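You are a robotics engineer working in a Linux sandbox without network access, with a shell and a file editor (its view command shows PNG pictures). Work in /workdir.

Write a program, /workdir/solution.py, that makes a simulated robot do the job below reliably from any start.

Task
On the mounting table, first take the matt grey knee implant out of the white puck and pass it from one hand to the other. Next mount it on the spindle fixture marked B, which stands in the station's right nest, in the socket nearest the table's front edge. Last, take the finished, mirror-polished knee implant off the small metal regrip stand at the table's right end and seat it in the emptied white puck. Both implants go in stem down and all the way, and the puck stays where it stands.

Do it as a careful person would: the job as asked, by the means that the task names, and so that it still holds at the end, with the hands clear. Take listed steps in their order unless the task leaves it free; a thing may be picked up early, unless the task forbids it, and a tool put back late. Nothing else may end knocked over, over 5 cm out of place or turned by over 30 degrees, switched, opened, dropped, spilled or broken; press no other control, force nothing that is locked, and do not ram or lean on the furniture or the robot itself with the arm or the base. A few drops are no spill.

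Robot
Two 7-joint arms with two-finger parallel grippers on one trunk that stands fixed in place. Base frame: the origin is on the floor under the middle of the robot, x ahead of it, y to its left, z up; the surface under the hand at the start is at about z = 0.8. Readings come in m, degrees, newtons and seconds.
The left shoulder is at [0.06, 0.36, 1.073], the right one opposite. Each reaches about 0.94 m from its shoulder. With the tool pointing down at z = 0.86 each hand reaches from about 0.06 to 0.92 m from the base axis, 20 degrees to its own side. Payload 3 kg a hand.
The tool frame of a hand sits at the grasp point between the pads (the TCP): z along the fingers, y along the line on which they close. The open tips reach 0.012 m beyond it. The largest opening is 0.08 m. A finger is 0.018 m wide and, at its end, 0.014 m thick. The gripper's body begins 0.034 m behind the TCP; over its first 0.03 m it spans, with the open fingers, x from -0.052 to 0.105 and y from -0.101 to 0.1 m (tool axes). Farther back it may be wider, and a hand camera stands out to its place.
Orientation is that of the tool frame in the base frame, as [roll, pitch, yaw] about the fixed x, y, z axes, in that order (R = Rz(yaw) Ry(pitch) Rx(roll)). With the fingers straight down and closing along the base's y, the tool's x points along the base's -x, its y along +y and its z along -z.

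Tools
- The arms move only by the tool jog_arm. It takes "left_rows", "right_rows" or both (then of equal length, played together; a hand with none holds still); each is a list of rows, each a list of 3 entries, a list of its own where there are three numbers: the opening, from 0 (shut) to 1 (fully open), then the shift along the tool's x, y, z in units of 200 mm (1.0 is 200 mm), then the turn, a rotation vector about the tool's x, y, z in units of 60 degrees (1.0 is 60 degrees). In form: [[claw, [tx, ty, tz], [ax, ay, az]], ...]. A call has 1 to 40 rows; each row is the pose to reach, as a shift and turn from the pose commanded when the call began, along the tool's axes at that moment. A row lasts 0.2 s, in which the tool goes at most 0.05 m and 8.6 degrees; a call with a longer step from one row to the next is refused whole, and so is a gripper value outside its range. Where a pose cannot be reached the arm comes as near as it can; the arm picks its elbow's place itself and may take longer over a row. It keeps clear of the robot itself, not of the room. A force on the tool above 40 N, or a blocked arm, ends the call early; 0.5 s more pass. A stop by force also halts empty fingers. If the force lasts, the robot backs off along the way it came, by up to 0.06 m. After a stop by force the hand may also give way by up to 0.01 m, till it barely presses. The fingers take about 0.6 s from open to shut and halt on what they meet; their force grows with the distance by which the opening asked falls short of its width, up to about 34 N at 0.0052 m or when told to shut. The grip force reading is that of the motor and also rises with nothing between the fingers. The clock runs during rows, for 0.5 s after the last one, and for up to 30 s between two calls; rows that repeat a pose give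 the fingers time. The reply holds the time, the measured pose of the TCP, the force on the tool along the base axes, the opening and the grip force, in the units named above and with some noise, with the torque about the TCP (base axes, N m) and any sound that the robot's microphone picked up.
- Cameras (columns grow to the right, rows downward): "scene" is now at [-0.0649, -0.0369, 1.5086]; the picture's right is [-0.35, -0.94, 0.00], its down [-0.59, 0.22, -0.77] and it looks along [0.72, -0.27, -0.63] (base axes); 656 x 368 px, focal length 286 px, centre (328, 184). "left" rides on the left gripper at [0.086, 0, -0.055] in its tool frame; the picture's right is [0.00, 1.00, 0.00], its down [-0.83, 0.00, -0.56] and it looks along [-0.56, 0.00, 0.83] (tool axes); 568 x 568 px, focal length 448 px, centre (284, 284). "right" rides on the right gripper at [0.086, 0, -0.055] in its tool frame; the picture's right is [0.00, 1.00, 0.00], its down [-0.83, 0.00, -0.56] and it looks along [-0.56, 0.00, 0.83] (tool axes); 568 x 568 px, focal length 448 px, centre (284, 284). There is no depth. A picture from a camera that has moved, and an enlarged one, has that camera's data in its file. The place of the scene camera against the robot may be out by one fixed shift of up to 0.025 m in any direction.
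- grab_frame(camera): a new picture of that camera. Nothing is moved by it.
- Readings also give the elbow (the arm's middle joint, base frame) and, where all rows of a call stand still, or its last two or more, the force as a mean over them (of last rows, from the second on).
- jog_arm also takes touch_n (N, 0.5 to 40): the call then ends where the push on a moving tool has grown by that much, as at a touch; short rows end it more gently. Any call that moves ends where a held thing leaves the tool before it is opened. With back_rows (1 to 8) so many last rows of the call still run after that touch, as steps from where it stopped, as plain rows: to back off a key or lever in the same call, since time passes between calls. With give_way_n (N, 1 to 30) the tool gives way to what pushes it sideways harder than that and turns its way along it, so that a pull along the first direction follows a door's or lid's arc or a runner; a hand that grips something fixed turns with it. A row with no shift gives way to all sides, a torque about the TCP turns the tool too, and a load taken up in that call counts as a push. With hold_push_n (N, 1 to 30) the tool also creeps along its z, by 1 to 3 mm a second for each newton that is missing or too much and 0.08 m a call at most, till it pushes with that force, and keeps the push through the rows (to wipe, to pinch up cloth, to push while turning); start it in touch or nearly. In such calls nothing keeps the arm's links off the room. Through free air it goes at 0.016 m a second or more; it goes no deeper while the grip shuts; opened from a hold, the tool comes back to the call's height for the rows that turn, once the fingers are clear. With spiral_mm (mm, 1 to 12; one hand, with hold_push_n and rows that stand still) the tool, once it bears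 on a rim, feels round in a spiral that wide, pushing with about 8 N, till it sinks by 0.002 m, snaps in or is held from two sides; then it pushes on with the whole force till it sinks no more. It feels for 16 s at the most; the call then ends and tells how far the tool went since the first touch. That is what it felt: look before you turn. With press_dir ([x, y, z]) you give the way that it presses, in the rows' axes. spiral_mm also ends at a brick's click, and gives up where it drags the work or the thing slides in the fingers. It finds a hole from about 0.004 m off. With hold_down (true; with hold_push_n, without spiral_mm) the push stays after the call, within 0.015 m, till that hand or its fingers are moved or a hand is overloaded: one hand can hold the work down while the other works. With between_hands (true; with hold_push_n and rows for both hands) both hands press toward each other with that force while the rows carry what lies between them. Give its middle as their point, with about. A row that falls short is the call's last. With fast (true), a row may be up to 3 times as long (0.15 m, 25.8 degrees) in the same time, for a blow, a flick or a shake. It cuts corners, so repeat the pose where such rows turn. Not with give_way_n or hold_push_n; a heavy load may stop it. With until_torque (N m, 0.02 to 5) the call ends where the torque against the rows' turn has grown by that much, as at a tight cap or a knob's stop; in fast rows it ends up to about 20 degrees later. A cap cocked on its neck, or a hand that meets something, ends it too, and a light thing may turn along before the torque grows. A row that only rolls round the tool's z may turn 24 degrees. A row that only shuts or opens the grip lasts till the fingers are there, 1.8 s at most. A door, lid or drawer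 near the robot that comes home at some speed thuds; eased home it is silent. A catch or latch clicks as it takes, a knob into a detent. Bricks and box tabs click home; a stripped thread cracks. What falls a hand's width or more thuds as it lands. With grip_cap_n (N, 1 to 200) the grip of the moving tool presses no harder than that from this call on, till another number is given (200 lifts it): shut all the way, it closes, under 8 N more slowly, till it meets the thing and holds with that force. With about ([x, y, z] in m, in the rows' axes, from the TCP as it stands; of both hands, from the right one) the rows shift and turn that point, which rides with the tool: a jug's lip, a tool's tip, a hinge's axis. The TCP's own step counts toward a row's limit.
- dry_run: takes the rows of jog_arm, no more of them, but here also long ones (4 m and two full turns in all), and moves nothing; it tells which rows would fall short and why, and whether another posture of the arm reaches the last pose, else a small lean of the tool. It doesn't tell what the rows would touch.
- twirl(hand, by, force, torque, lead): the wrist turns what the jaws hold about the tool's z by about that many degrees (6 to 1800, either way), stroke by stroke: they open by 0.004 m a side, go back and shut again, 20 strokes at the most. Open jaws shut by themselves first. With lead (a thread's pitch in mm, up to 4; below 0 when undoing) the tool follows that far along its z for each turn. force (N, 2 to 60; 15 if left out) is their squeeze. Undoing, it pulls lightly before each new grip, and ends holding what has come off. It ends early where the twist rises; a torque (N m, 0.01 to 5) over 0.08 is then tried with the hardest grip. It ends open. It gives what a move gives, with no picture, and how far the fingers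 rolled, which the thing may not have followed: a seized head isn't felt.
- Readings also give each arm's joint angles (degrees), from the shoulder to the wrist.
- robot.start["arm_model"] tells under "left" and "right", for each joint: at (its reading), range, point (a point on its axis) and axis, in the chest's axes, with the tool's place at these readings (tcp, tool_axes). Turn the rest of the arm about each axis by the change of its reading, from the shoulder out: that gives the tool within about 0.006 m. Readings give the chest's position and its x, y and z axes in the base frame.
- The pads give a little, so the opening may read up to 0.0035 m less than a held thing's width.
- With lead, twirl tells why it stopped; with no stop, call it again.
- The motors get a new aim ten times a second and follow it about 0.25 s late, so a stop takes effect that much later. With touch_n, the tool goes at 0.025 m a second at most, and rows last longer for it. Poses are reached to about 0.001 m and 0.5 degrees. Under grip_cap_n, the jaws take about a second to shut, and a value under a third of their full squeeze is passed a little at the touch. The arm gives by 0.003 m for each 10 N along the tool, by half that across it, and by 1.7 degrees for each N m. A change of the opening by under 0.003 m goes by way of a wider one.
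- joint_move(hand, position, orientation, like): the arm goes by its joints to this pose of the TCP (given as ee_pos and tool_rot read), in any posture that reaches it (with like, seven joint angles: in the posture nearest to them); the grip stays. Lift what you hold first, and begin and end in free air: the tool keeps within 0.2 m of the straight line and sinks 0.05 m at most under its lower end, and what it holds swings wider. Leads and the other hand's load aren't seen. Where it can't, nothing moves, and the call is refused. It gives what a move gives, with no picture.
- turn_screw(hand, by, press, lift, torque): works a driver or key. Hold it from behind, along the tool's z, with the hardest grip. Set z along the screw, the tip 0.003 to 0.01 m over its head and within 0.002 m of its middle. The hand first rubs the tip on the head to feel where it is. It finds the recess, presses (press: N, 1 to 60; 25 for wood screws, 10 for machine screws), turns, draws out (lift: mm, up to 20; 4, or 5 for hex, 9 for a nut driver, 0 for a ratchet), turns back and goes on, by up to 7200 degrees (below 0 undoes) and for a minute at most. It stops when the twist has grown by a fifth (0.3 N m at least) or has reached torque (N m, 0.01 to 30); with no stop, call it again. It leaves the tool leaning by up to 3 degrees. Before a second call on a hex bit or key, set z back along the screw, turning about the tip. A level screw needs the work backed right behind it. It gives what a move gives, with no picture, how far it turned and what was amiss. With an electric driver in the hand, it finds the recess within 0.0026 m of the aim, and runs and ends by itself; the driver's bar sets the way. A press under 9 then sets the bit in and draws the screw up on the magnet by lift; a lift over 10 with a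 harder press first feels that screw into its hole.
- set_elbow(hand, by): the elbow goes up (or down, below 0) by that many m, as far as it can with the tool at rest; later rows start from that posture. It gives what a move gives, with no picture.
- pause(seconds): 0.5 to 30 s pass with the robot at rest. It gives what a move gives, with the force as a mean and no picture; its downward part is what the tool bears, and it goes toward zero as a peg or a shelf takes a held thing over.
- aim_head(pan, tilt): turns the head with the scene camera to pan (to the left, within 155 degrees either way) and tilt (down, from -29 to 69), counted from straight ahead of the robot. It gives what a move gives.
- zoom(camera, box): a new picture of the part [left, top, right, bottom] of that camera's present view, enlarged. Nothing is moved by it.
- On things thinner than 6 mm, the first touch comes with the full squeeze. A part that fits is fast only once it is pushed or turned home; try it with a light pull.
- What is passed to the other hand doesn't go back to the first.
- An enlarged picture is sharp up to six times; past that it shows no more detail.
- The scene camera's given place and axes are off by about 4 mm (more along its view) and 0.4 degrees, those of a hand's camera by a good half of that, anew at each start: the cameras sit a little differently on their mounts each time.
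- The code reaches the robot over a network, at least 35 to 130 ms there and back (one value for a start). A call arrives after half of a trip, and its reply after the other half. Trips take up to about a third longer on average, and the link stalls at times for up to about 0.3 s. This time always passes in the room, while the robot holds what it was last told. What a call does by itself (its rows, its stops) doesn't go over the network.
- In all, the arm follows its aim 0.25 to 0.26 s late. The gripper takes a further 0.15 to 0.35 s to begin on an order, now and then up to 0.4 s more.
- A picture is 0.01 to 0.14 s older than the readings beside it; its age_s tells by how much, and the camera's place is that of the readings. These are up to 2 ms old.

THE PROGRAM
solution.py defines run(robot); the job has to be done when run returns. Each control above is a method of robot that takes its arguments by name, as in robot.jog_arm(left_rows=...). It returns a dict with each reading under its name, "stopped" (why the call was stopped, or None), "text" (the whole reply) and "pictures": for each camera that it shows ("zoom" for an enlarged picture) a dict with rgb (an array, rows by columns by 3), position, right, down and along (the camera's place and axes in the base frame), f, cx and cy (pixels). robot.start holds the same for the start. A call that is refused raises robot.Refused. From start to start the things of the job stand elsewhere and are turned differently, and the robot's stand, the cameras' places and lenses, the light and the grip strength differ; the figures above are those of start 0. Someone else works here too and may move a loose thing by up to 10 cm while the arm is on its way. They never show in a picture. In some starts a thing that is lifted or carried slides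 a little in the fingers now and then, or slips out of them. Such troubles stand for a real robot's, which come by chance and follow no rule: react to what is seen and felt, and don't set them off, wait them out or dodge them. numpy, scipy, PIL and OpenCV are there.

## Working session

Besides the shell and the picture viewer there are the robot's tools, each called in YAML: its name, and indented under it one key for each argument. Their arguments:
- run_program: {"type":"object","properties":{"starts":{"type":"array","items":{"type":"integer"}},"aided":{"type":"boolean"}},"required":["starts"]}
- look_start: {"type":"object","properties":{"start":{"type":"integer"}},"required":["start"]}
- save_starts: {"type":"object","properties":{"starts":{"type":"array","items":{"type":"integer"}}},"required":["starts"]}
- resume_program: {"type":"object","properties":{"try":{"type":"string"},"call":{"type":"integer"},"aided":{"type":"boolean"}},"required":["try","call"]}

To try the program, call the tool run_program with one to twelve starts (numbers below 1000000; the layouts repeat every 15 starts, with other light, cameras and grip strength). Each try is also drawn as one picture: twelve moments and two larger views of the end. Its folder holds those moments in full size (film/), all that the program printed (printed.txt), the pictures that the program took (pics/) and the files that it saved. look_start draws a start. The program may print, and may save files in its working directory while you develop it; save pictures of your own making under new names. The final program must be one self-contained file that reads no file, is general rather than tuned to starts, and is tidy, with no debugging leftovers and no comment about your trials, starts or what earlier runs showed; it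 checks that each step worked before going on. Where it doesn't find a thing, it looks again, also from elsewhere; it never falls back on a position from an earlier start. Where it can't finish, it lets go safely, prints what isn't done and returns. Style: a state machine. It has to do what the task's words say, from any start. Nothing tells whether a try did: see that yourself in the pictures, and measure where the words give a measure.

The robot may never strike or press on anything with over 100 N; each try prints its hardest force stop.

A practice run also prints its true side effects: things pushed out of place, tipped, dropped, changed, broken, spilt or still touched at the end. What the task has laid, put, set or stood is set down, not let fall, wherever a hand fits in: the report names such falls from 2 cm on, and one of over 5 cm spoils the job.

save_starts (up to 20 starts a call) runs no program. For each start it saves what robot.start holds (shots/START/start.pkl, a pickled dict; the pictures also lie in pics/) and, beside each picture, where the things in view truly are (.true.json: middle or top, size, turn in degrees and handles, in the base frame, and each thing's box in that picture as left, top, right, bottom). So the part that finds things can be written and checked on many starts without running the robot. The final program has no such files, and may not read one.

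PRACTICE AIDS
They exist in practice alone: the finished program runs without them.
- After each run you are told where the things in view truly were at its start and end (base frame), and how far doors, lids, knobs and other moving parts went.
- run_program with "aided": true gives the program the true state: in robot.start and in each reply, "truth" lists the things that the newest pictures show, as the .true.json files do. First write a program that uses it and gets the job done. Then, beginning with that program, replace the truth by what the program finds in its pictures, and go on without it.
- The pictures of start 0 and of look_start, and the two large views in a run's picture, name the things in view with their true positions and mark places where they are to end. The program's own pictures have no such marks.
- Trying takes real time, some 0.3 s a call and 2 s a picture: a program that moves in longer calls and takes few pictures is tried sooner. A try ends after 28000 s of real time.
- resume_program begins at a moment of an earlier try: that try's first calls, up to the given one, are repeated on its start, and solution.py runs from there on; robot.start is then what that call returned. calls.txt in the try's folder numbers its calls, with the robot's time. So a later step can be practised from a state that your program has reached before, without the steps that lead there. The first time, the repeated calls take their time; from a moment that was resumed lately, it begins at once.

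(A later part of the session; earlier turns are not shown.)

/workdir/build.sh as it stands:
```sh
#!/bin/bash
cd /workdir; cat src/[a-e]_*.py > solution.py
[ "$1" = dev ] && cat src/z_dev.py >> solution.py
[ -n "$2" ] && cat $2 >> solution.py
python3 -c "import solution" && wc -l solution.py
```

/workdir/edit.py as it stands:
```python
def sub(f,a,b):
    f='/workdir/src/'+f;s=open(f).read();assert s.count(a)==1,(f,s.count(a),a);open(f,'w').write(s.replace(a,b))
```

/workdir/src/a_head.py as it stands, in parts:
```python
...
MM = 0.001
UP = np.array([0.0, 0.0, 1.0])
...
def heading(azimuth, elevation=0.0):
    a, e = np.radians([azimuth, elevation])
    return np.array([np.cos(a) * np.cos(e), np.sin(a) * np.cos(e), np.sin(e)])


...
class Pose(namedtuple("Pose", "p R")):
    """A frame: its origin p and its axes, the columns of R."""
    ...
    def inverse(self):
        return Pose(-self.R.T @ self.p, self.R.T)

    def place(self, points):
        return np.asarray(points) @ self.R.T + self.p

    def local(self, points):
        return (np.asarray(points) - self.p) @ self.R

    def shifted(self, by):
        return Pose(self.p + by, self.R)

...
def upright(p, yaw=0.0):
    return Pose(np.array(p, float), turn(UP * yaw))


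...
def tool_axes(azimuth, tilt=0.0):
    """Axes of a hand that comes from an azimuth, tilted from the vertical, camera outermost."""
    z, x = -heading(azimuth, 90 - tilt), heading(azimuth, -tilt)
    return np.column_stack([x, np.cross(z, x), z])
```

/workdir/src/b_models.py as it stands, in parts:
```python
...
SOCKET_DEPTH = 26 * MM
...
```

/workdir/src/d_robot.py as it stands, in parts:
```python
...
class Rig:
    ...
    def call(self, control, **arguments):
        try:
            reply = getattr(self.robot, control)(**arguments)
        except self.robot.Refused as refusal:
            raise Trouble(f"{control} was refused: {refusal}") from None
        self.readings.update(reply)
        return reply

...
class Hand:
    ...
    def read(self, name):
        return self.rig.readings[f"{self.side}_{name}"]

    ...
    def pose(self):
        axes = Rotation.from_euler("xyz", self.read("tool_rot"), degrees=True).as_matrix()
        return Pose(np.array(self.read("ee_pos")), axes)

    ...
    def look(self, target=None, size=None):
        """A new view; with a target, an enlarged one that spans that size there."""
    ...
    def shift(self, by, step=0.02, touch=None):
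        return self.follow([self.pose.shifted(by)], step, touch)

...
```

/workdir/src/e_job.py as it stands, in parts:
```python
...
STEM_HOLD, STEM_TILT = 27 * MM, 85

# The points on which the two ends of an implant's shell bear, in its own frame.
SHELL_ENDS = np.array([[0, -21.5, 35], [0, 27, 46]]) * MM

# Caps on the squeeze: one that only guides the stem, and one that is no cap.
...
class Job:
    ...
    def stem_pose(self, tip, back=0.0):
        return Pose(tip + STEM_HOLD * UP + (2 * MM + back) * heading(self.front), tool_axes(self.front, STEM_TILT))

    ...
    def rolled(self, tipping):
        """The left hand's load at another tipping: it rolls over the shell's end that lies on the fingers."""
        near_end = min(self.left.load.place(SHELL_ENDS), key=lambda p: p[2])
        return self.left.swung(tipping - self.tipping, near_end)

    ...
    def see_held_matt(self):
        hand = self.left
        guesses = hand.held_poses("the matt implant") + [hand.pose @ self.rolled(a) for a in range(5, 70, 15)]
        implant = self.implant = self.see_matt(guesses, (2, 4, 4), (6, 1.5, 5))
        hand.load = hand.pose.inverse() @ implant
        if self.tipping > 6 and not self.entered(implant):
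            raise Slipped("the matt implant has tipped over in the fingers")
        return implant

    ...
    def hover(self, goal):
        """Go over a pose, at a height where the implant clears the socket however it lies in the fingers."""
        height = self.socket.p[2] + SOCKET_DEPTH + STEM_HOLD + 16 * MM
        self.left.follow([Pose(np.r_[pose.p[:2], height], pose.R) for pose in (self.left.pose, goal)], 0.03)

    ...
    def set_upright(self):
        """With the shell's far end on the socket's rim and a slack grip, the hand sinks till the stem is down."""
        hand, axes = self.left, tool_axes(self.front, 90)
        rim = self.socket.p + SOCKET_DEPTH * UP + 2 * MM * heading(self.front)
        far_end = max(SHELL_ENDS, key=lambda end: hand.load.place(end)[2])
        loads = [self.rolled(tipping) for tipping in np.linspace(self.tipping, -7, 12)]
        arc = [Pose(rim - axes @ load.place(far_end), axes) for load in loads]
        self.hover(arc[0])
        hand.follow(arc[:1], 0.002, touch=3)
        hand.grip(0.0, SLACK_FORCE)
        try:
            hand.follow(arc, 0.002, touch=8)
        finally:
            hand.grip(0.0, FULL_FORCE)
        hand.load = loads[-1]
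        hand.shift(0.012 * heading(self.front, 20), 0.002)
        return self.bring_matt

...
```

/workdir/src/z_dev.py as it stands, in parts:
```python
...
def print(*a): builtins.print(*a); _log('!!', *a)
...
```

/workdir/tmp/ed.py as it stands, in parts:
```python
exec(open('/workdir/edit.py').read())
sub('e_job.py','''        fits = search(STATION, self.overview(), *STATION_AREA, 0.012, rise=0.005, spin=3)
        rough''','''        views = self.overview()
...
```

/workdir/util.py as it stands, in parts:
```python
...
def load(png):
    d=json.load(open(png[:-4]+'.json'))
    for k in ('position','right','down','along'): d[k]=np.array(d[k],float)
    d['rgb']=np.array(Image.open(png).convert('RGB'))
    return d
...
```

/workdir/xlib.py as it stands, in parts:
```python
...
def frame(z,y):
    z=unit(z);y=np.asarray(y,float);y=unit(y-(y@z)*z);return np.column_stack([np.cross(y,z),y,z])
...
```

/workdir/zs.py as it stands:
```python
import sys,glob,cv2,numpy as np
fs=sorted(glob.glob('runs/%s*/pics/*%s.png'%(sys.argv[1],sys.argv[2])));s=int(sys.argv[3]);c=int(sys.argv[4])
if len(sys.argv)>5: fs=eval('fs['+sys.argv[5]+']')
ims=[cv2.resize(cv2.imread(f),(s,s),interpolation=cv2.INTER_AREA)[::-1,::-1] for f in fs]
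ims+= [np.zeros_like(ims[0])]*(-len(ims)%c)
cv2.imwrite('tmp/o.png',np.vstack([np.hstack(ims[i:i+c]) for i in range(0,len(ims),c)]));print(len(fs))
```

View /workdir/tmp/o.png

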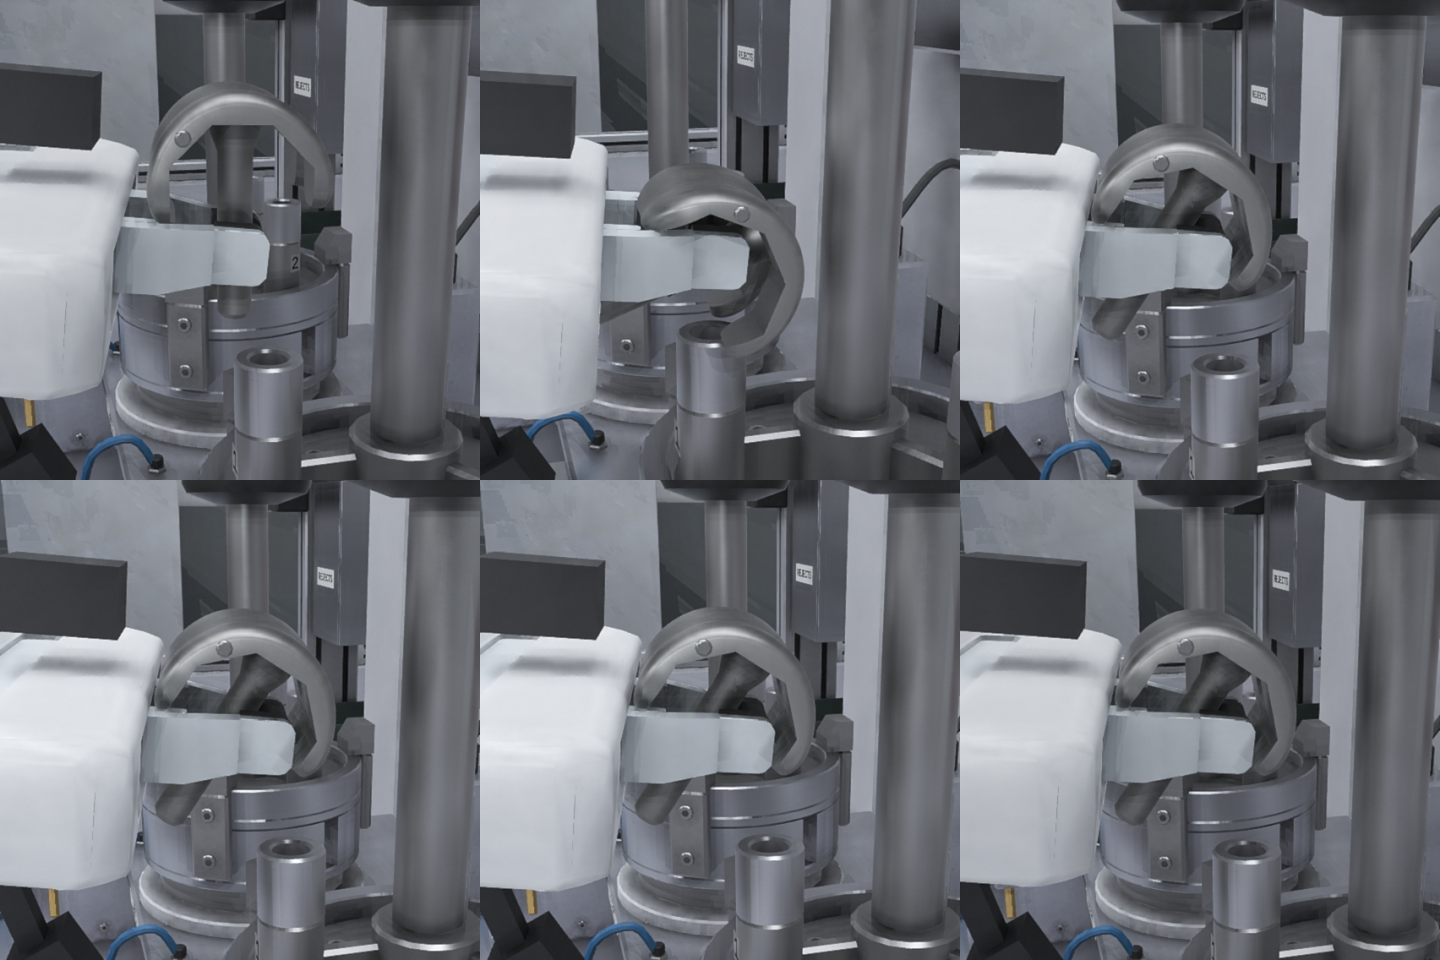

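```bash
cd /workdir && cp -r src src_bak2 && for s in 0 1 4 8; do echo "## $s"; grep -n "" runs/059_start$s/calls.txt | sed -n '42,66p' | cut -c1-110; done | head -120; for s in 4 8; do echo "#### $s"; sed -n '/slip/,$p' runs/059_start$s/log.txt | cut -c1-200 | head -48; done
```

```text
## 0
42:42 86.0 s jog_arm
43:43 88.1 s jog_arm
44:44 88.2 s grab_frame
45:45 92.5 s jog_arm
46:46 94.7 s jog_arm
47:47 97.4 s jog_arm
48:48 97.5 s grab_frame
49:49 97.7 s zoom
50:50 104.6 s jog_arm
51:51 107.0 s jog_arm
52:52 108.4 s jog_arm
53:53 110.4 s jog_arm
54:54 111.7 s jog_arm
55:55 114.2 s jog_arm
56:56 115.6 s jog_arm
57:57 115.8 s grab_frame
58:58 116.0 s zoom
59:59 122.3 s jog_arm
60:60 125.2 s jog_arm
61:61 126.5 s jog_arm
62:62 129.8 s jog_arm
63:63 131.2 s jog_arm
64:64 133.6 s jog_arm
65:65 135.1 s jog_arm
66:66 135.2 s grab_frame
## 1
42:42 86.7 s jog_arm
43:43 90.9 s jog_arm
44:44 93.2 s jog_arm
45:45 95.8 s jog_arm
46:46 96.0 s grab_frame
47:47 96.2 s zoom
48:48 105.8 s jog_arm
49:49 106.0 s grab_frame
50:50 107.5 s jog_arm
51:51 107.6 s grab_frame
52:52 107.8 s zoom
53:53 114.3 s jog_arm
54:54 116.5 s jog_arm
55:55 117.9 s jog_arm
56:56 125.8 s jog_arm
57:57 127.1 s jog_arm
58:58 129.4 s jog_arm
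59:59 132.0 s jog_arm
60:60 132.2 s grab_frame
61:61 132.4 s zoom
62:62 139.2 s jog_arm
63:63 143.8 s jog_arm
64:64 145.2 s jog_arm
65:65 146.7 s jog_arm
66:66 148.1 s jog_arm
## 4
42:42 81.8 s jog_arm
43:43 83.9 s jog_arm
44:44 88.1 s jog_arm
45:45 90.3 s jog_arm
46:46 92.9 s jog_arm
47:47 93.0 s grab_frame
48:48 93.1 s zoom
49:49 99.0 s jog_arm
50:50 99.1 s grab_frame
51:51 99.2 s zoom
52:52 107.5 s jog_arm
53:53 107.6 s grab_frame
54:54 109.1 s jog_arm
55:55 110.3 s jog_arm
56:56 110.3 s grab_frame
57:57 110.5 s zoom
58:58 117.0 s jog_arm
59:59 118.6 s jog_arm
60:60 119.8 s jog_arm
61:61 128.4 s jog_arm
62:62 130.8 s jog_arm
63:63 132.1 s jog_arm
64:64 134.5 s jog_arm
65:65 136.5 s jog_arm
66:66 136.6 s grab_frame
## 8
42:42 80.3 s grab_frame
43:43 84.5 s jog_arm
44:44 86.7 s jog_arm
45:45 89.3 s jog_arm
46:46 89.3 s grab_frame
47:47 89.5 s zoom
48:48 96.2 s jog_arm
49:49 98.6 s jog_arm
50:50 99.9 s jog_arm
51:51 107.7 s jog_arm
52:52 108.9 s jog_arm
53:53 111.3 s jog_arm
54:54 113.1 s jog_arm
55:55 113.2 s grab_frame
56:56 113.3 s zoom
57:57 120.1 s jog_arm
58:58 120.2 s grab_frame
59:59 120.3 s zoom
60:60 127.8 s jog_arm
61:61 127.9 s grab_frame
62:62 129.6 s jog_arm
63:63 130.8 s jog_arm
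64:64 130.8 s grab_frame
65:65 131.0 s zoom
66:66 137.6 s jog_arm
#### 4
!! slip long [(-99.0, 92, array([11.3,  0.4,  5.3]))] 0.0106
   54 t109 jog left 21 [0.7923, -0.0101, 1.0836] g10.6 F [-1.3, 0.2, -0.8] q [71, 54, -62, 78, -141, 10, -172] stopped in row 5 (left hand): the force on the tool changed by as much as was asked; the 
   55 t110 jog left 3 [0.7922, -0.0102, 1.0876] g10.6 F [0.1, -0.2, -0.7] q [71, 53, -62, 78, -142, 10, -172]  
fit IMPLANT ['056_left', '057_zoom'] score 0.44 p [ 758.    -5.1 1075.5] yaw -99.2 lean 90.0 ERR [ 0.5 -0.3 -0.5] yaw -0.2 tilt 90.0/91 moved [  1.1 -36.9  13.6] n/f 0.18 0.20 0.18 0.16 0.31 0.14 0.19
fit SOCKET ['056_left', '057_zoom'] score 0.43 p [ 794.7  -10.4 1030.3] yaw 0.0 lean 0.0 ERR [-0.3 -0.4  0.3] yaw 0.0 tilt 0.0/0 moved [-0.   0.2 -0.1] n/f 0.43 0.43
!! insert_matt: the matt implant has tipped over in the fingers
== set_upright
   58 t117 jog left 4 [0.7789, -0.0072, 1.1001] g10.6 F [0.2, 0.1, -3.3] q [76, 52, -65, 85, -142, 16, -171]  
   59 t119 jog left 5 [0.7783, -0.007, 1.0943] g10.6 F [0.6, 0.2, -2.5] q [76, 52, -64, 86, -142, 17, -170]  
   60 t120 jog left 1 [0.7787, -0.0068, 1.0952] g10.8 F [0.8, -0.9, -1.2] q [76, 52, -64, 85, -142, 17, -170]  
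   61 t128 jog left 40 [0.7437, -0.0019, 1.0426] g11.9 F [-1.0, 0.4, -1.0] q [83, 53, -65, 96, -142, 24, -167]  
   62 t131 jog left 9 [0.7467, -0.0025, 1.0293] g11.9 F [-3.7, 0.6, -2.3] q [82, 54, -64, 96, -142, 25, -167]  
   63 t132 jog left 1 [0.7467, -0.0024, 1.0293] g11.6 F [-4.0, 0.0, -2.1] q [82, 54, -64, 96, -142, 25, -167]  
   64 t134 jog left 9 [0.7361, -0.0006, 1.033] g11.6 F [0.5, -0.4, -3.6] q [84, 53, -65, 98, -142, 26, -167]  
== bring_matt
   65 t136 jog left 7 [0.782, -0.009, 1.0996] g11.5 F [-0.4, 0.2, -3.5] q [74, 52, -64, 80, -142, 9, -171]  
fit IMPLANT ['066_left', '067_zoom'] score 0.27 p [ 759.1   -5.4 1069.8] yaw -98.7 lean 45.7 ERR [-0.4  0.1  0. ] yaw 0.3 tilt 45.7/43 moved [ -0.9 -46.6  -3.3] n/f 0.07 0.03 0.03 0.13 0.13 0.10 0.17 
!! bring_matt: the matt implant is not seen where it was expected
== bring_matt
   68 t144 jog left 4 [0.7834, -0.0086, 1.0993] g11.5 F [0.1, -0.6, -2.9] q [73, 52, -63, 80, -143, 9, -171]  
fit IMPLANT ['069_left', '070_zoom'] score 0.40 p [ 762.5   -5.1 1066.8] yaw -99.1 lean 42.5 ERR [ 0.4 -0.6 -0.5] yaw -0.1 tilt 42.5/43 moved [ -0.7 -44.7  -6.1] n/f 0.08 0.10 0.17 0.15 0.15 0.13 0.19
fit SOCKET ['069_left', '070_zoom'] score 0.43 p [ 794.7  -10.2 1030. ] yaw 0.0 lean 0.0 ERR [-0.3 -0.2 -0. ] yaw 0.0 tilt 0.0/0 moved [-0.   0.2 -0.3] n/f 0.43 0.43
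!! bring_matt: the matt implant has tipped over in the fingers
== set_upright
   71 t151 jog left 4 [0.7616, -0.0036, 1.0994] g11.5 F [-0.3, 0.3, -3.5] q [80, 50, -66, 90, -144, 18, -170]  
   72 t155 jog left 17 [0.7632, -0.0056, 1.0705] g11.5 F [0.5, -0.2, -2.7] q [80, 53, -65, 90, -142, 20, -168]  
   73 t156 jog left 1 [0.763, -0.0055, 1.0712] g12.0 F [-0.5, 0.7, -0.9] q [79, 53, -65, 90, -142, 20, -168]  
   74 t162 jog left 25 [0.76, -0.0045, 1.0327] g12.1 F [0.5, -0.4, 0.4] q [79, 55, -62, 92, -142, 24, -167]  
   75 t163 jog left 1 [0.7599, -0.0045, 1.0325] g11.5 F [-0.5, 0.2, -0.5] q [79, 55, -62, 92, -142, 25, -167]  
   76 t165 jog left 8 [0.7493, -0.0026, 1.0351] g11.4 F [-0.6, 0.9, -3.2] q [81, 53, -63, 95, -142, 25, -167]  
== bring_matt
   77 t167 jog left 7 [0.7827, -0.0091, 1.0986] g11.4 F [-1.1, 0.3, -2.5] q [73, 52, -64, 80, -142, 8, -172]  
fit IMPLANT ['078_left', '079_zoom'] score 0.44 p [ 788.9  -10.3 1072.1] yaw -99.3 lean 1.7 ERR [-0.2  0.1  0. ] yaw -0.3 tilt 1.7/0 moved [ 0.  -2.9 -0. ] n/f 0.44 0.44 0.46 0.46 0.19 0.37 0.44 0.45 
fit SOCKET ['078_left', '079_zoom'] score 0.43 p [ 794.8  -10.4 1030.2] yaw 0.0 lean 0.0 ERR [-0.2 -0.4  0.2] yaw 0.0 tilt 0.0/0 moved [ 0.1 -0.2  0.2] n/f 0.43 0.43
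== insert_matt
   80 t173 jog left 4 [0.7899, -0.0091, 1.0893] g11.4 F [0.8, -0.3, -2.5] q [71, 53, -62, 77, -142, 6, -172]  
fit IMPLANT ['081_left', '082_zoom'] score 0.49 p [ 795.1  -10.3 1062.6] yaw -99.8 lean 0.5 ERR [ 0.4 -0.2 -0.4] yaw -0.8 tilt 0.5/1 moved [ 0.2 -0.3 -0. ] n/f 0.49 0.49 0.48 0.49 0.32 0.24 0.49 0.27 
fit SOCKET ['081_left', '082_zoom'] score 0.43 p [ 794.9  -10.4 1030.2] yaw 0.0 lean 0.0 ERR [-0.1 -0.4  0.2] yaw 0.0 tilt 0.0/0 moved [ 0.1 -0.1 -0. ] n/f 0.43 0.43
   83 t184 jog left 25 [0.7894, -0.0098, 1.0794] g11.4 F [0.4, 0.4, -2.8] q [70, 53, -61, 78, -143, 8, -171]  
   84 t186 jog left 6 [0.79, -0.0087, 1.0677] g11.4 F [-0.3, -0.5, -3.7] q [71, 54, -61, 79, -142, 9, -171]  
fit IMPLANT ['085_left', '086_zoom'] score 0.46 p [ 793.6   -9.4 1041.1] yaw -99.7 lean 2.0 ERR [-0.  -0.6  0.1] yaw -0.7 tilt 2.0/1 moved [-0.2 -1.8  0.1] n/f 0.46 0.48 0.47 0.47 0.21 0.18 0.48 0.17 
fit SOCKET ['085_left', '086_zoom'] score 0.43 p [ 794.7  -10.6 1030.7] yaw 0.0 lean 0.0 ERR [-0.3 -0.6  0.7] yaw 0.0 tilt 0.0/0 moved [-0.3 -0.2  0.6] n/f 0.43 0.43
   87 t193 jog left 1 [0.7895, -0.0086, 1.0682] g80.0 F [-0.4, -0.4, -0.6] q [71, 54, -61, 79, -142, 10, -170]  
== check_matt
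   88 t195 jog left 7 [0.7237, 0.0013, 1.0663] g80.0 F [-0.3, 0.6, -0.1] q [85, 47, -67, 98, -145, 18, -169]  
fit IMPLANT ['089_left', '090_zoom'] score 0.43 p [ 796.5  -10.8 1030.4] yaw -101.5 lean 5.3 ERR [ 0.1 -0.4  0.3] yaw -0.5 tilt 5.3/5 moved [-0.2  1.8 -0.3] n/f 0.32 0.43 0.43 0.42
fit SOCKET ['089_left', '090_zoom'] score 0.42 p [ 794.7  -10.6 1030.7] yaw 0.0 lean 0.0 ERR [-0.3 -0.6  0.7] yaw 0.0 tilt 0.0/0 moved [ 0.   0.  -0.1] n/f 0.42 0.42
== straighten
#### 8
!! slip short [(-105.0, 67, array([ 8.9, -0.3, -8.8]))] 0.0118
== watch_socket
   43 t84 jog right 18 [0.5614, -0.2153, 1.173] g80.1 F [0.6, -0.2, -0.2] q [23, -8, -6, 112, -1, 75, -52]  
   44 t87 jog right 8 [0.679, -0.2305, 1.1745] g80.1 F [-0.4, 1.0, -0.1] q [18, 3, -14, 106, 40, 60, -83]  
== bring_matt
   45 t89 jog left 10 [0.7334, -0.0578, 1.0979] g11.8 F [0.2, 1.1, -3.4] q [83, 51, -66, 85, -152, 10, -161]  
fit IMPLANT ['046_left', '047_zoom'] score 0.43 p [ 690.2  -46.3 1074.5] yaw -105.3 lean 67.4 ERR [-0.1  0.1 -0.6] yaw -0.3 tilt 67.4/67 moved [  1.1 -46.8   2.7] n/f 0.11 0.11 0.10 0.13 0.16 0.14 0.1
fit SOCKET ['046_left', '047_zoom'] score 0.43 p [ 745.3  -60.4 1030.2] yaw 0.0 lean 0.0 ERR [ 0.3 -0.4  0.2] yaw 0.0 tilt 0.0/0 moved [0.3 0.  0.4] n/f 0.43 0.44
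!! bring_matt: the matt implant has tipped over in the fingers
== set_upright
   48 t96 jog left 4 [0.7332, -0.0564, 1.0996] g11.8 F [0.0, -0.3, -3.6] q [85, 53, -69, 89, -149, 17, -161]  
   49 t99 jog left 9 [0.7329, -0.0575, 1.0862] g11.8 F [-0.2, 0.2, -3.5] q [86, 54, -68, 90, -148, 18, -160]  
   50 t100 jog left 1 [0.733, -0.0575, 1.0867] g11.9 F [0.0, 0.6, -3.0] q [86, 54, -68, 90, -148, 18, -160]  
   51 t108 jog left 36 [0.7186, -0.0521, 1.0318] g11.8 F [-0.3, 0.3, -0.2] q [88, 57, -67, 95, -146, 24, -159]  
   52 t109 jog left 1 [0.7186, -0.0522, 1.0317] g11.7 F [-0.6, -0.8, -0.1] q [88, 57, -67, 95, -146, 24, -159]  
   53 t111 jog left 9 [0.708, -0.0498, 1.0352] g11.6 F [-1.0, -0.7, -2.7] q [90, 56, -68, 98, -147, 25, -159]  
== bring_matt
   54 t113 jog left 6 [0.7337, -0.0571, 1.1] g11.6 F [-0.2, 0.2, -3.6] q [83, 51, -67, 85, -153, 10, -160]  
fit IMPLANT ['055_left', '056_zoom'] score 0.53 p [ 736.8  -58.1 1075.3] yaw -105.6 lean 1.4 ERR [-0.2  0.2  0.3] yaw 0.4 tilt 1.4/2 moved [-0.2  1.2 -0.3] n/f 0.53 0.53 0.52 0.53 0.27 0.28 0.54 0.22 
fit SOCKET ['055_left', '056_zoom'] score 0.44 p [ 745.3  -60.4 1030.2] yaw 0.0 lean 0.0 ERR [ 0.3 -0.4  0.2] yaw 0.0 tilt 0.0/0 moved [0. 0. 0.] n/f 0.44 0.44
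== insert_matt
   57 t120 jog left 4 [0.743, -0.0597, 1.0863] g11.6 F [0.8, -0.1, -3.0] q [80, 53, -65, 82, -152, 9, -160]  
fit IMPLANT ['058_left', '059_zoom'] score 0.54 p [ 745.6  -60.3 1061.7] yaw -105.8 lean 0.1 ERR [ 0.5 -0.2 -0.3] yaw 0.2 tilt 0.1/0 moved [-0.3 -0.   0.2] n/f 0.54 0.53 0.50 0.53 0.39 0.23 0.53 0.21 
fit SOCKET ['058_left', '059_zoom'] score 0.43 p [ 745.3  -60.3 1030.1] yaw 0.0 lean 0.0 ERR [ 0.3 -0.3  0.1] yaw 0.0 tilt 0.0/0 moved [ 0.   0.1 -0.1] n/f 0.43 0.43
   60 t128 jog left 5 [0.7424, -0.0593, 1.0858] g10.8 F [-2.7, 0.3, 0.5] q [80, 53, -65, 82, -152, 9, -160]  
!! slip short [(-105.0, 95, array([11.3,  0.3,  5. ]))] 0.0108
   62 t130 jog left 23 [0.7422, -0.0591, 1.0842] g10.6 F [-3.0, 0.6, -0.1] q [80, 53, -65, 82, -152, 9, -160] stopped in row 6 (left hand): the force on the tool changed by as much as was asked; the c
   63 t131 jog left 3 [0.7424, -0.0592, 1.0845] g10.6 F [-6.4, 3.2, -1.1] q [79, 52, -63, 82, -151, 9, -163]  
fit IMPLANT ['064_left', '065_zoom'] score 0.50 p [ 708.3  -50.5 1076.4] yaw -104.6 lean 95.3 ERR [-0.1 -0.2 -0.2] yaw 0.4 tilt 95.3/95 moved [  1.1 -37.7  16.4] n/f 0.16 0.16 0.15 0.10 0.20 0.11 0.17
fit SOCKET ['064_left', '065_zoom'] score 0.44 p [ 745.3  -60.3 1030.2] yaw 0.0 lean 0.0 ERR [ 0.3 -0.3  0.2] yaw 0.0 tilt 0.0/0 moved [-0.1  0.   0.1] n/f 0.44 0.44
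!! insert_matt: the matt implant has tipped over in the fingers
== set_upright
   66 t138 jog left 4 [0.7333, -0.0582, 1.1017] g10.5 F [-0.1, 0.6, -4.0] q [84, 49, -65, 89, -148, 18, -166]  
   67 t139 jog left 6 [0.731, -0.0568, 1.0946] g10.5 F [0.2, -0.5, -1.7] q [84, 50, -65, 91, -148, 20, -166]  
   68 t141 jog left 1 [0.7312, -0.0568, 1.0947] g10.9 F [0.6, -0.3, 0.1] q [84, 50, -66, 90, -147, 20, -166]  
   69 t149 jog left 40 [0.694, -0.0463, 1.0422] g11.9 F [-0.1, 0.4, -1.0] q [91, 50, -66, 102, -147, 27, -164]  
   70 t152 jog left 9 [0.6984, -0.0475, 1.0284] g11.9 F [-0.8, 0.5, -1.1] q [90, 52, -65, 101, -146, 28, -163]  
   71 t153 jog left 1 [0.6985, -0.0475, 1.0289] g11.7 F [0.1, 0.5, -2.3] q [90, 52, -65, 101, -146, 28, -163]  
   72 t155 jog left 8 [0.6874, -0.0452, 1.0329] g11.7 F [0.6, -0.1, -3.0] q [92, 50, -66, 104, -146, 28, -164]  
== bring_matt
   73 t157 jog left 7 [0.7342, -0.057, 1.0989] g11.7 F [0.3, 0.1, -3.5] q [81, 49, -64, 86, -150, 12, -166]  
fit IMPLANT ['074_left', '075_zoom'] score 0.46 p [ 696.1  -46.8 1077.9] yaw -104.7 lean 71.7 ERR [-0.2 -0.5  0.1] yaw 0.3 tilt 71.7/71 moved [ -0.9 -63.4   5.3] n/f 0.08 0.15 0.21 0.07 0.08 0.11 0.06
fit SOCKET ['074_left', '075_zoom'] score 0.43 p [ 745.4  -60.5 1030.1] yaw 0.0 lean 0.0 ERR [ 0.4 -0.5  0.1] yaw 0.0 tilt 0.0/0 moved [ 0.1 -0.1 -0.2] n/f 0.43 0.44
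!! bring_matt: the matt implant has tipped over in the fingers
== set_upright
   76 t163 jog left 4 [0.7284, -0.056, 1.0992] g11.7 F [0.3, 0.0, -3.0] q [85, 50, -66, 91, -148, 19, -165]  
   77 t166 jog left 9 [0.7282, -0.0563, 1.0869] g11.7 F [0.4, 0.0, -3.1] q [85, 50, -66, 92, -147, 20, -165]  
   78 t167 jog left 1 [0.728, -0.0562, 1.0875] g12.0 F [1.1, 0.7, -0.2] q [85, 51, -66, 91, -147, 20, -165]  
```

```bash
cd /workdir && python3 - <<'E'
from edit import sub
sub('e_job.py','''# The points on which the two ends of an implant's shell bear, in its own frame.
SHELL_ENDS = np.array([[0, -21.5, 35], [0, 27, 46]]) * MM
''','''# The points on which the ends of an implant's shell bear, in its own frame: the flange and the two prongs.
SHELL_ENDS = np.array([[0, -21.5, 35], [-19, 25, 44], [19, 25, 44]]) * MM
''')
sub('e_job.py','''        """With the shell's far end on the socket's rim and a slack grip, the hand sinks till the stem is down."""
        hand, axes = self.left, tool_axes(self.front, 90)
        rim = self.socket.p + SOCKET_DEPTH * UP + 2 * MM * heading(self.front)
        far_end = max(SHELL_ENDS, key=lambda end: hand.load.place(end)[2])
        loads = [self.rolled(tipping) for tipping in np.linspace(self.tipping, -7, 12)]
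        arc = [Pose(rim - axes @ load.place(far_end), axes) for load in loads]
''','''        """With the shell's far end in the socket's mouth and a slack grip, the hand sinks till the stem is down."""
        hand, axes = self.left, tool_axes(self.front, 90)
        mouth = self.socket.p + SOCKET_DEPTH * UP
        far_end = max(SHELL_ENDS, key=lambda end: self.rolled(0).place(end)[2])
        astray = self.rolled(0).place(STEM_HOLD * UP)[2] - 2 * MM
        loads = [self.rolled(self.tipping - t * (self.tipping + 7)).shifted([0, 0, -t * astray])
                 for t in np.linspace(0, 1, 12)]
        arc = [Pose(mouth - axes @ load.place(far_end), axes) for load in loads]
''')
sub('e_job.py','''range(5, 70, 15)''','''range(5, 100, 15)''')
E
cat > tmp/body_arc.py <<'E'
left.opening=0.0
left.load=job.stem_pose(np.zeros(3)).inverse()@upright([0,0,0],job.front+90)
def tr(tag):
    r=job.rig.call('grab_frame',camera='left');t=[t for t in r.get('truth',[]) if 'matt' in t['name']][0]
    right.look(job.socket.p+0.03*UP,0.14)
    print(tag,t['yaw'],t['tilt'],(left.pose.local(t['centre'])*1000).round(1),left.gap,left.read('wrist_force'),(left.pose.local(job.socket.p+SOCKET_DEPTH*UP)*1000).round(1))
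job.hover(job.stem_pose(job.socket.p,back=0.01))
try: job.see_held_matt()
except Slipped: pass
f=left.follow
def follow(way,step=0.04,touch=None):
    if len(way)==12:
        tr('start')
        for i in range(0,12,2):
            ok=f(way[i:i+2],step,touch);tr('%d %s'%(i,ok))
            if not ok: return ok
        return ok
    return f(way,step,touch)
left.follow=follow
job.set_upright();tr('end')
job.hover(job.stem_pose(job.socket.p,back=0.01));tr('hover')
E
python3 resume.py 059_start1 49 tmp/body_arc.py && ./build.sh dev tmp/extra.py
```

```text
1228 solution.py
```

resume_program:
  try: "059_start1"
  call: 49
  aided: true

```text
start 1: the program ran to its end; ended at 136 s after 29 calls; force stops 0; side effects: casting is still touched; picture: runs/060_start1/film.png
truly, at the start (base frame, m): matt knee implant middle [0.465, -0.3, 0.859], turned -90.0 degrees; fixture B socket 1 top [0.795, -0.01, 1.03], turned -110.0 degrees; polished knee implant middle [0.645, -0.65, 1.029], turned -30.0 degrees; white puck socket top [0.465, -0.3, 0.82], turned -90.0 degrees
truly, at the end (base frame, m): matt knee implant middle [0.779, -0.007, 1.1], turned -92.0 degrees; fixture B socket 1 top [0.795, -0.01, 1.03], turned -110.0 degrees; white puck socket top [0.465, -0.3, 0.82], turned -90.0 degrees; spindle fixture middle [0.85, -0.01, 1.19], turned -90.0 degrees; right turning nest middle [0.85, -0.01, 0.959], turned to -0.0 degrees (shut 0.0, open 360.0); catch tray middle [0.63, -0.02, 0.807], turned -90.0 degrees; spindle fixture middle [0.85, 0.31, 1.19], turned -90.0 degrees; left turning nest middle [0.85, 0.31, 0.959], turned to 0.0 degrees (shut 0.0, open 360.0)
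truly, parts that move: right turning nest turns from 0 (shut) to 360 (open) degrees: -0 at the start, -0.1 to -0 on the way, -0 at the end; left turning nest turns from 0 (shut) to 360 (open) degrees: 0 at the start, 0 to 0 on the way, 0 at the end; middle table drawer slides from 0 (shut) to 380 (open) mm: 0 at the start, 0 to 0 on the way, 0 at the end; right table drawer slides from 0 (shut) to 380 (open) mm: 0 at the start, 0 to 0 on the way, 0 at the end
start -99.0 62 [ 8.1 -0.5 -8.1] 0.0121 [0.4, -1.2, 0.8] [29.4 19.6  8. ]
0 True -97.0 59 [ 6.6 -0.5 -8. ] 0.0121 [-0.2, -0.7, -0.6] [26.  19.  11.3]
2 True -95.0 46 [ 3.4  0.2 -4.4] 0.012 [1.6, 0.3, -0.5] [17.8 19.4 19. ]
4 True -93.0 33 [-0.2 -0.1 -3. ] 0.0119 [1.0, -1.3, 1.8] [ 9.2 18.9 23.2]
6 False -92.0 33 [-0.4  0.  -3.1] 0.0119 [0.4, -0.1, 0.5] [ 9.2 18.7 23.3]
end -92.0 33 [-1.3 -0.6 -2.3] 0.0118 [0.2, 1.0, -0.5] [11.8 18.9 35.2]
hover -92.0 38 [-1.3 -0.5 -3.1] 0.0118 [-0.5, -0.4, -0.2] [41.5 -0.8 16.1]
```

```bash
cd /workdir && python3 zs.py 060_start1 zoom 400 4 '-8:'
```

```text
8
```

View /workdir/tmp/o.png

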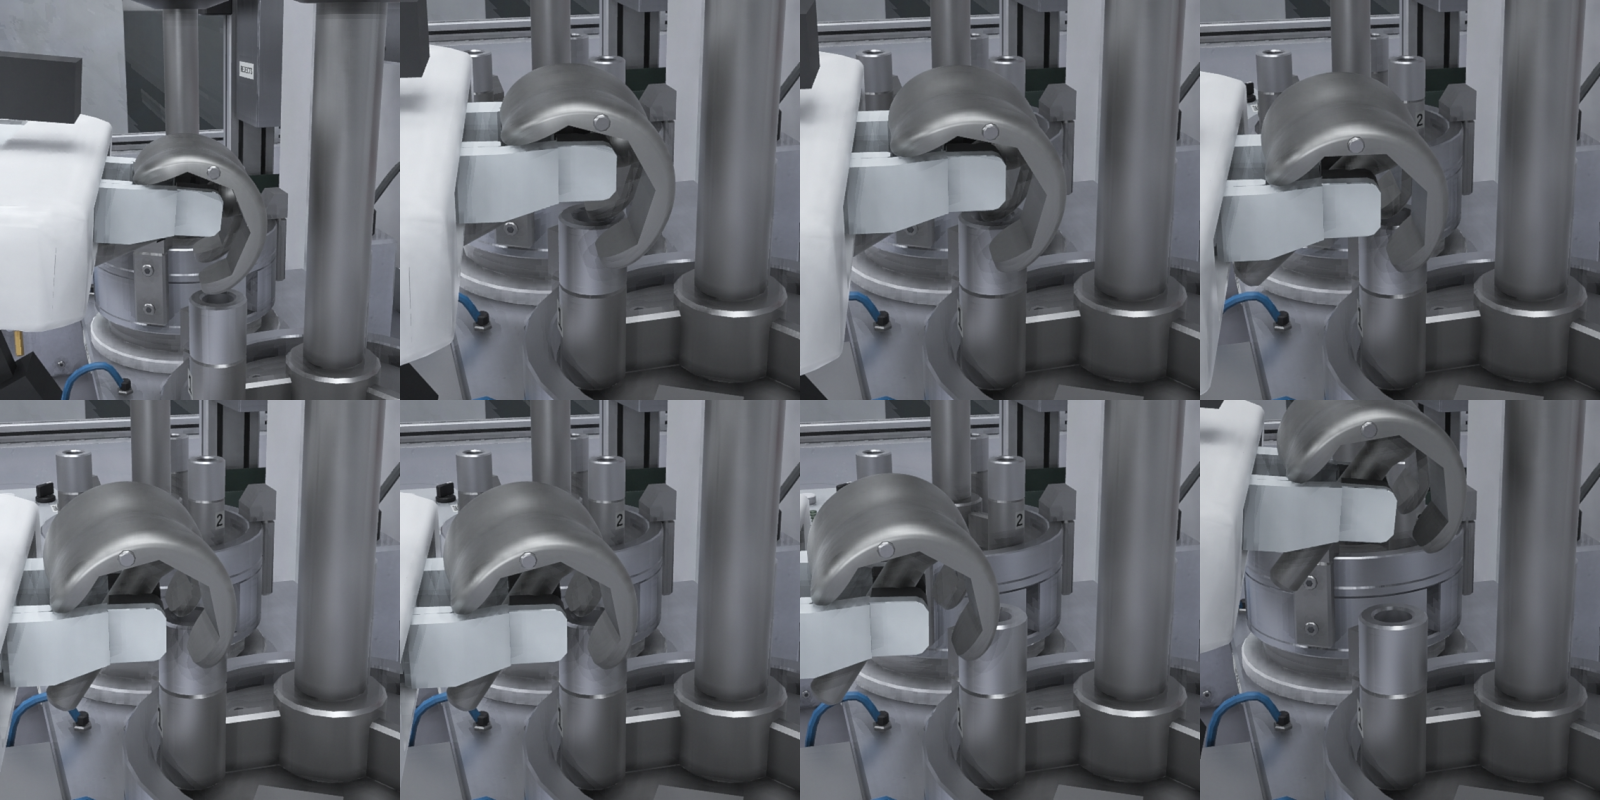

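```bash
cd /workdir && python3 - <<'E'
from edit import sub
sub('e_job.py','''        mouth = self.socket.p + SOCKET_DEPTH * UP
''','''        mouth = self.socket.p + SOCKET_DEPTH * UP + 4.5 * MM * heading(self.front)
''')
E
python3 resume.py 059_start1 49 tmp/body_arc.py && ./build.sh dev tmp/extra.py
```

```text
1228 solution.py
```

resume_program:
  try: "059_start1"
  call: 49
  aided: true

```text
start 1: the program ran to its end; ended at 143 s after 35 calls; force stops 0; side effects: casting is still touched; picture: runs/061_start1/film.png
truly, at the start (base frame, m): matt knee implant middle [0.465, -0.3, 0.859], turned -90.0 degrees; fixture B socket 1 top [0.795, -0.01, 1.03], turned -110.0 degrees; polished knee implant middle [0.645, -0.65, 1.029], turned -30.0 degrees; white puck socket top [0.465, -0.3, 0.82], turned -90.0 degrees
truly, at the end (base frame, m): matt knee implant middle [0.788, -0.007, 1.112], turned -100.0 degrees; fixture B socket 1 top [0.795, -0.01, 1.03], turned -110.0 degrees; white puck socket top [0.465, -0.3, 0.82], turned -90.0 degrees; spindle fixture middle [0.85, -0.01, 1.19], turned -90.0 degrees; right turning nest middle [0.85, -0.01, 0.959], turned to -0.0 degrees (shut 0.0, open 360.0); catch tray middle [0.63, -0.02, 0.807], turned -90.0 degrees; spindle fixture middle [0.85, 0.31, 1.19], turned -90.0 degrees; left turning nest middle [0.85, 0.31, 0.959], turned to 0.0 degrees (shut 0.0, open 360.0)
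truly, parts that move: right turning nest turns from 0 (shut) to 360 (open) degrees: -0 at the start, -0 to -0 on the way, -0 at the end; left turning nest turns from 0 (shut) to 360 (open) degrees: 0 at the start, 0 to 0 on the way, 0 at the end
start -99.0 62 [ 8.6  0.3 -8.4] 0.012 [0.0, 1.2, -0.2] [29.1 19.9 11.9]
0 True -99.0 57 [ 7.8  0.1 -7. ] 0.012 [1.9, -0.8, 0.6] [27.2 19.2 15.4]
2 True -100.0 41 [ 4.   0.5 -2.4] 0.0121 [1.0, -2.8, -0.7] [17.5 19.3 22.9]
4 True -101.0 29 [ 1.2 -0.6  0.8] 0.0123 [1.3, -1.4, -0.8] [ 8.6 18.1 28.4]
6 True -99.0 16 [-3.1  0.5  2.9] 0.0119 [0.6, 0.8, -1.3] [-0.4 19.3 30.4]
8 True -100.0 2 [-9.5 -0.5  4.6] 0.012 [0.5, 1.1, -0.1] [-12.1  18.5  33. ]
10 True -100.0 10 [-14.7   0.2   4.6] 0.0119 [0.5, -0.2, 0.3] [-23.2  19.6  28.9]
end -100.0 9 [-14.6  -0.5   5.1] 0.0114 [-1.0, 0.0, -1.8] [-19.3  19.9  41.4]
hover -100.0 4 [-13.9   0.1   4.5] 0.0114 [0.2, -0.1, -3.8] [41.8 -1.8 16.1]
```

```bash
cd /workdir && python3 zs.py 061_start1 zoom 400 4 '-8:'
```

```text
8
```

View /workdir/tmp/o.png

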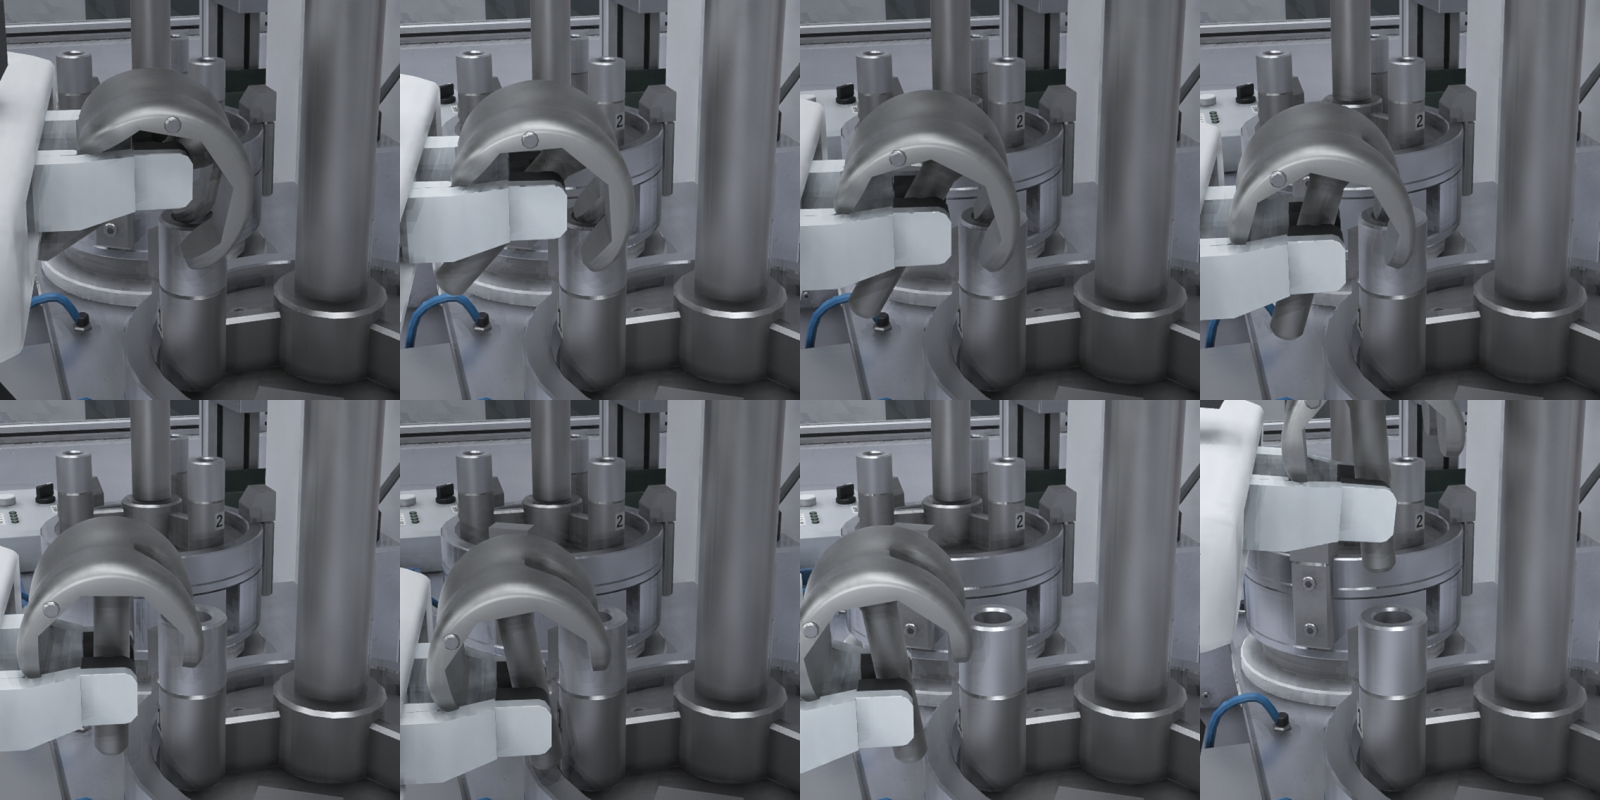

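```bash
cd /workdir && python3 - <<'E'
from edit import sub
sub('e_job.py','''        astray = self.rolled(0).place(STEM_HOLD * UP)[2] - 2 * MM
        loads = [self.rolled(self.tipping - t * (self.tipping + 7)).shifted([0, 0, -t * astray])
                 for t in np.linspace(0, 1, 12)]
''','''        astray = self.rolled(0).place(STEM_HOLD * UP)[2]
        loads = [self.rolled(self.tipping - t * (self.tipping + 2)).shifted([0, 0, -t * astray])
                 for t in np.linspace(0, 1, 12)]
''')
sub('e_job.py','''        hand.load = loads[-1]
        hand.shift(0.012 * heading(self.front, 20), 0.002)
''','''        hand.load = loads[-1]
''')
E
./build.sh dev tmp/inject.py
```

```text
1224 solution.py
```

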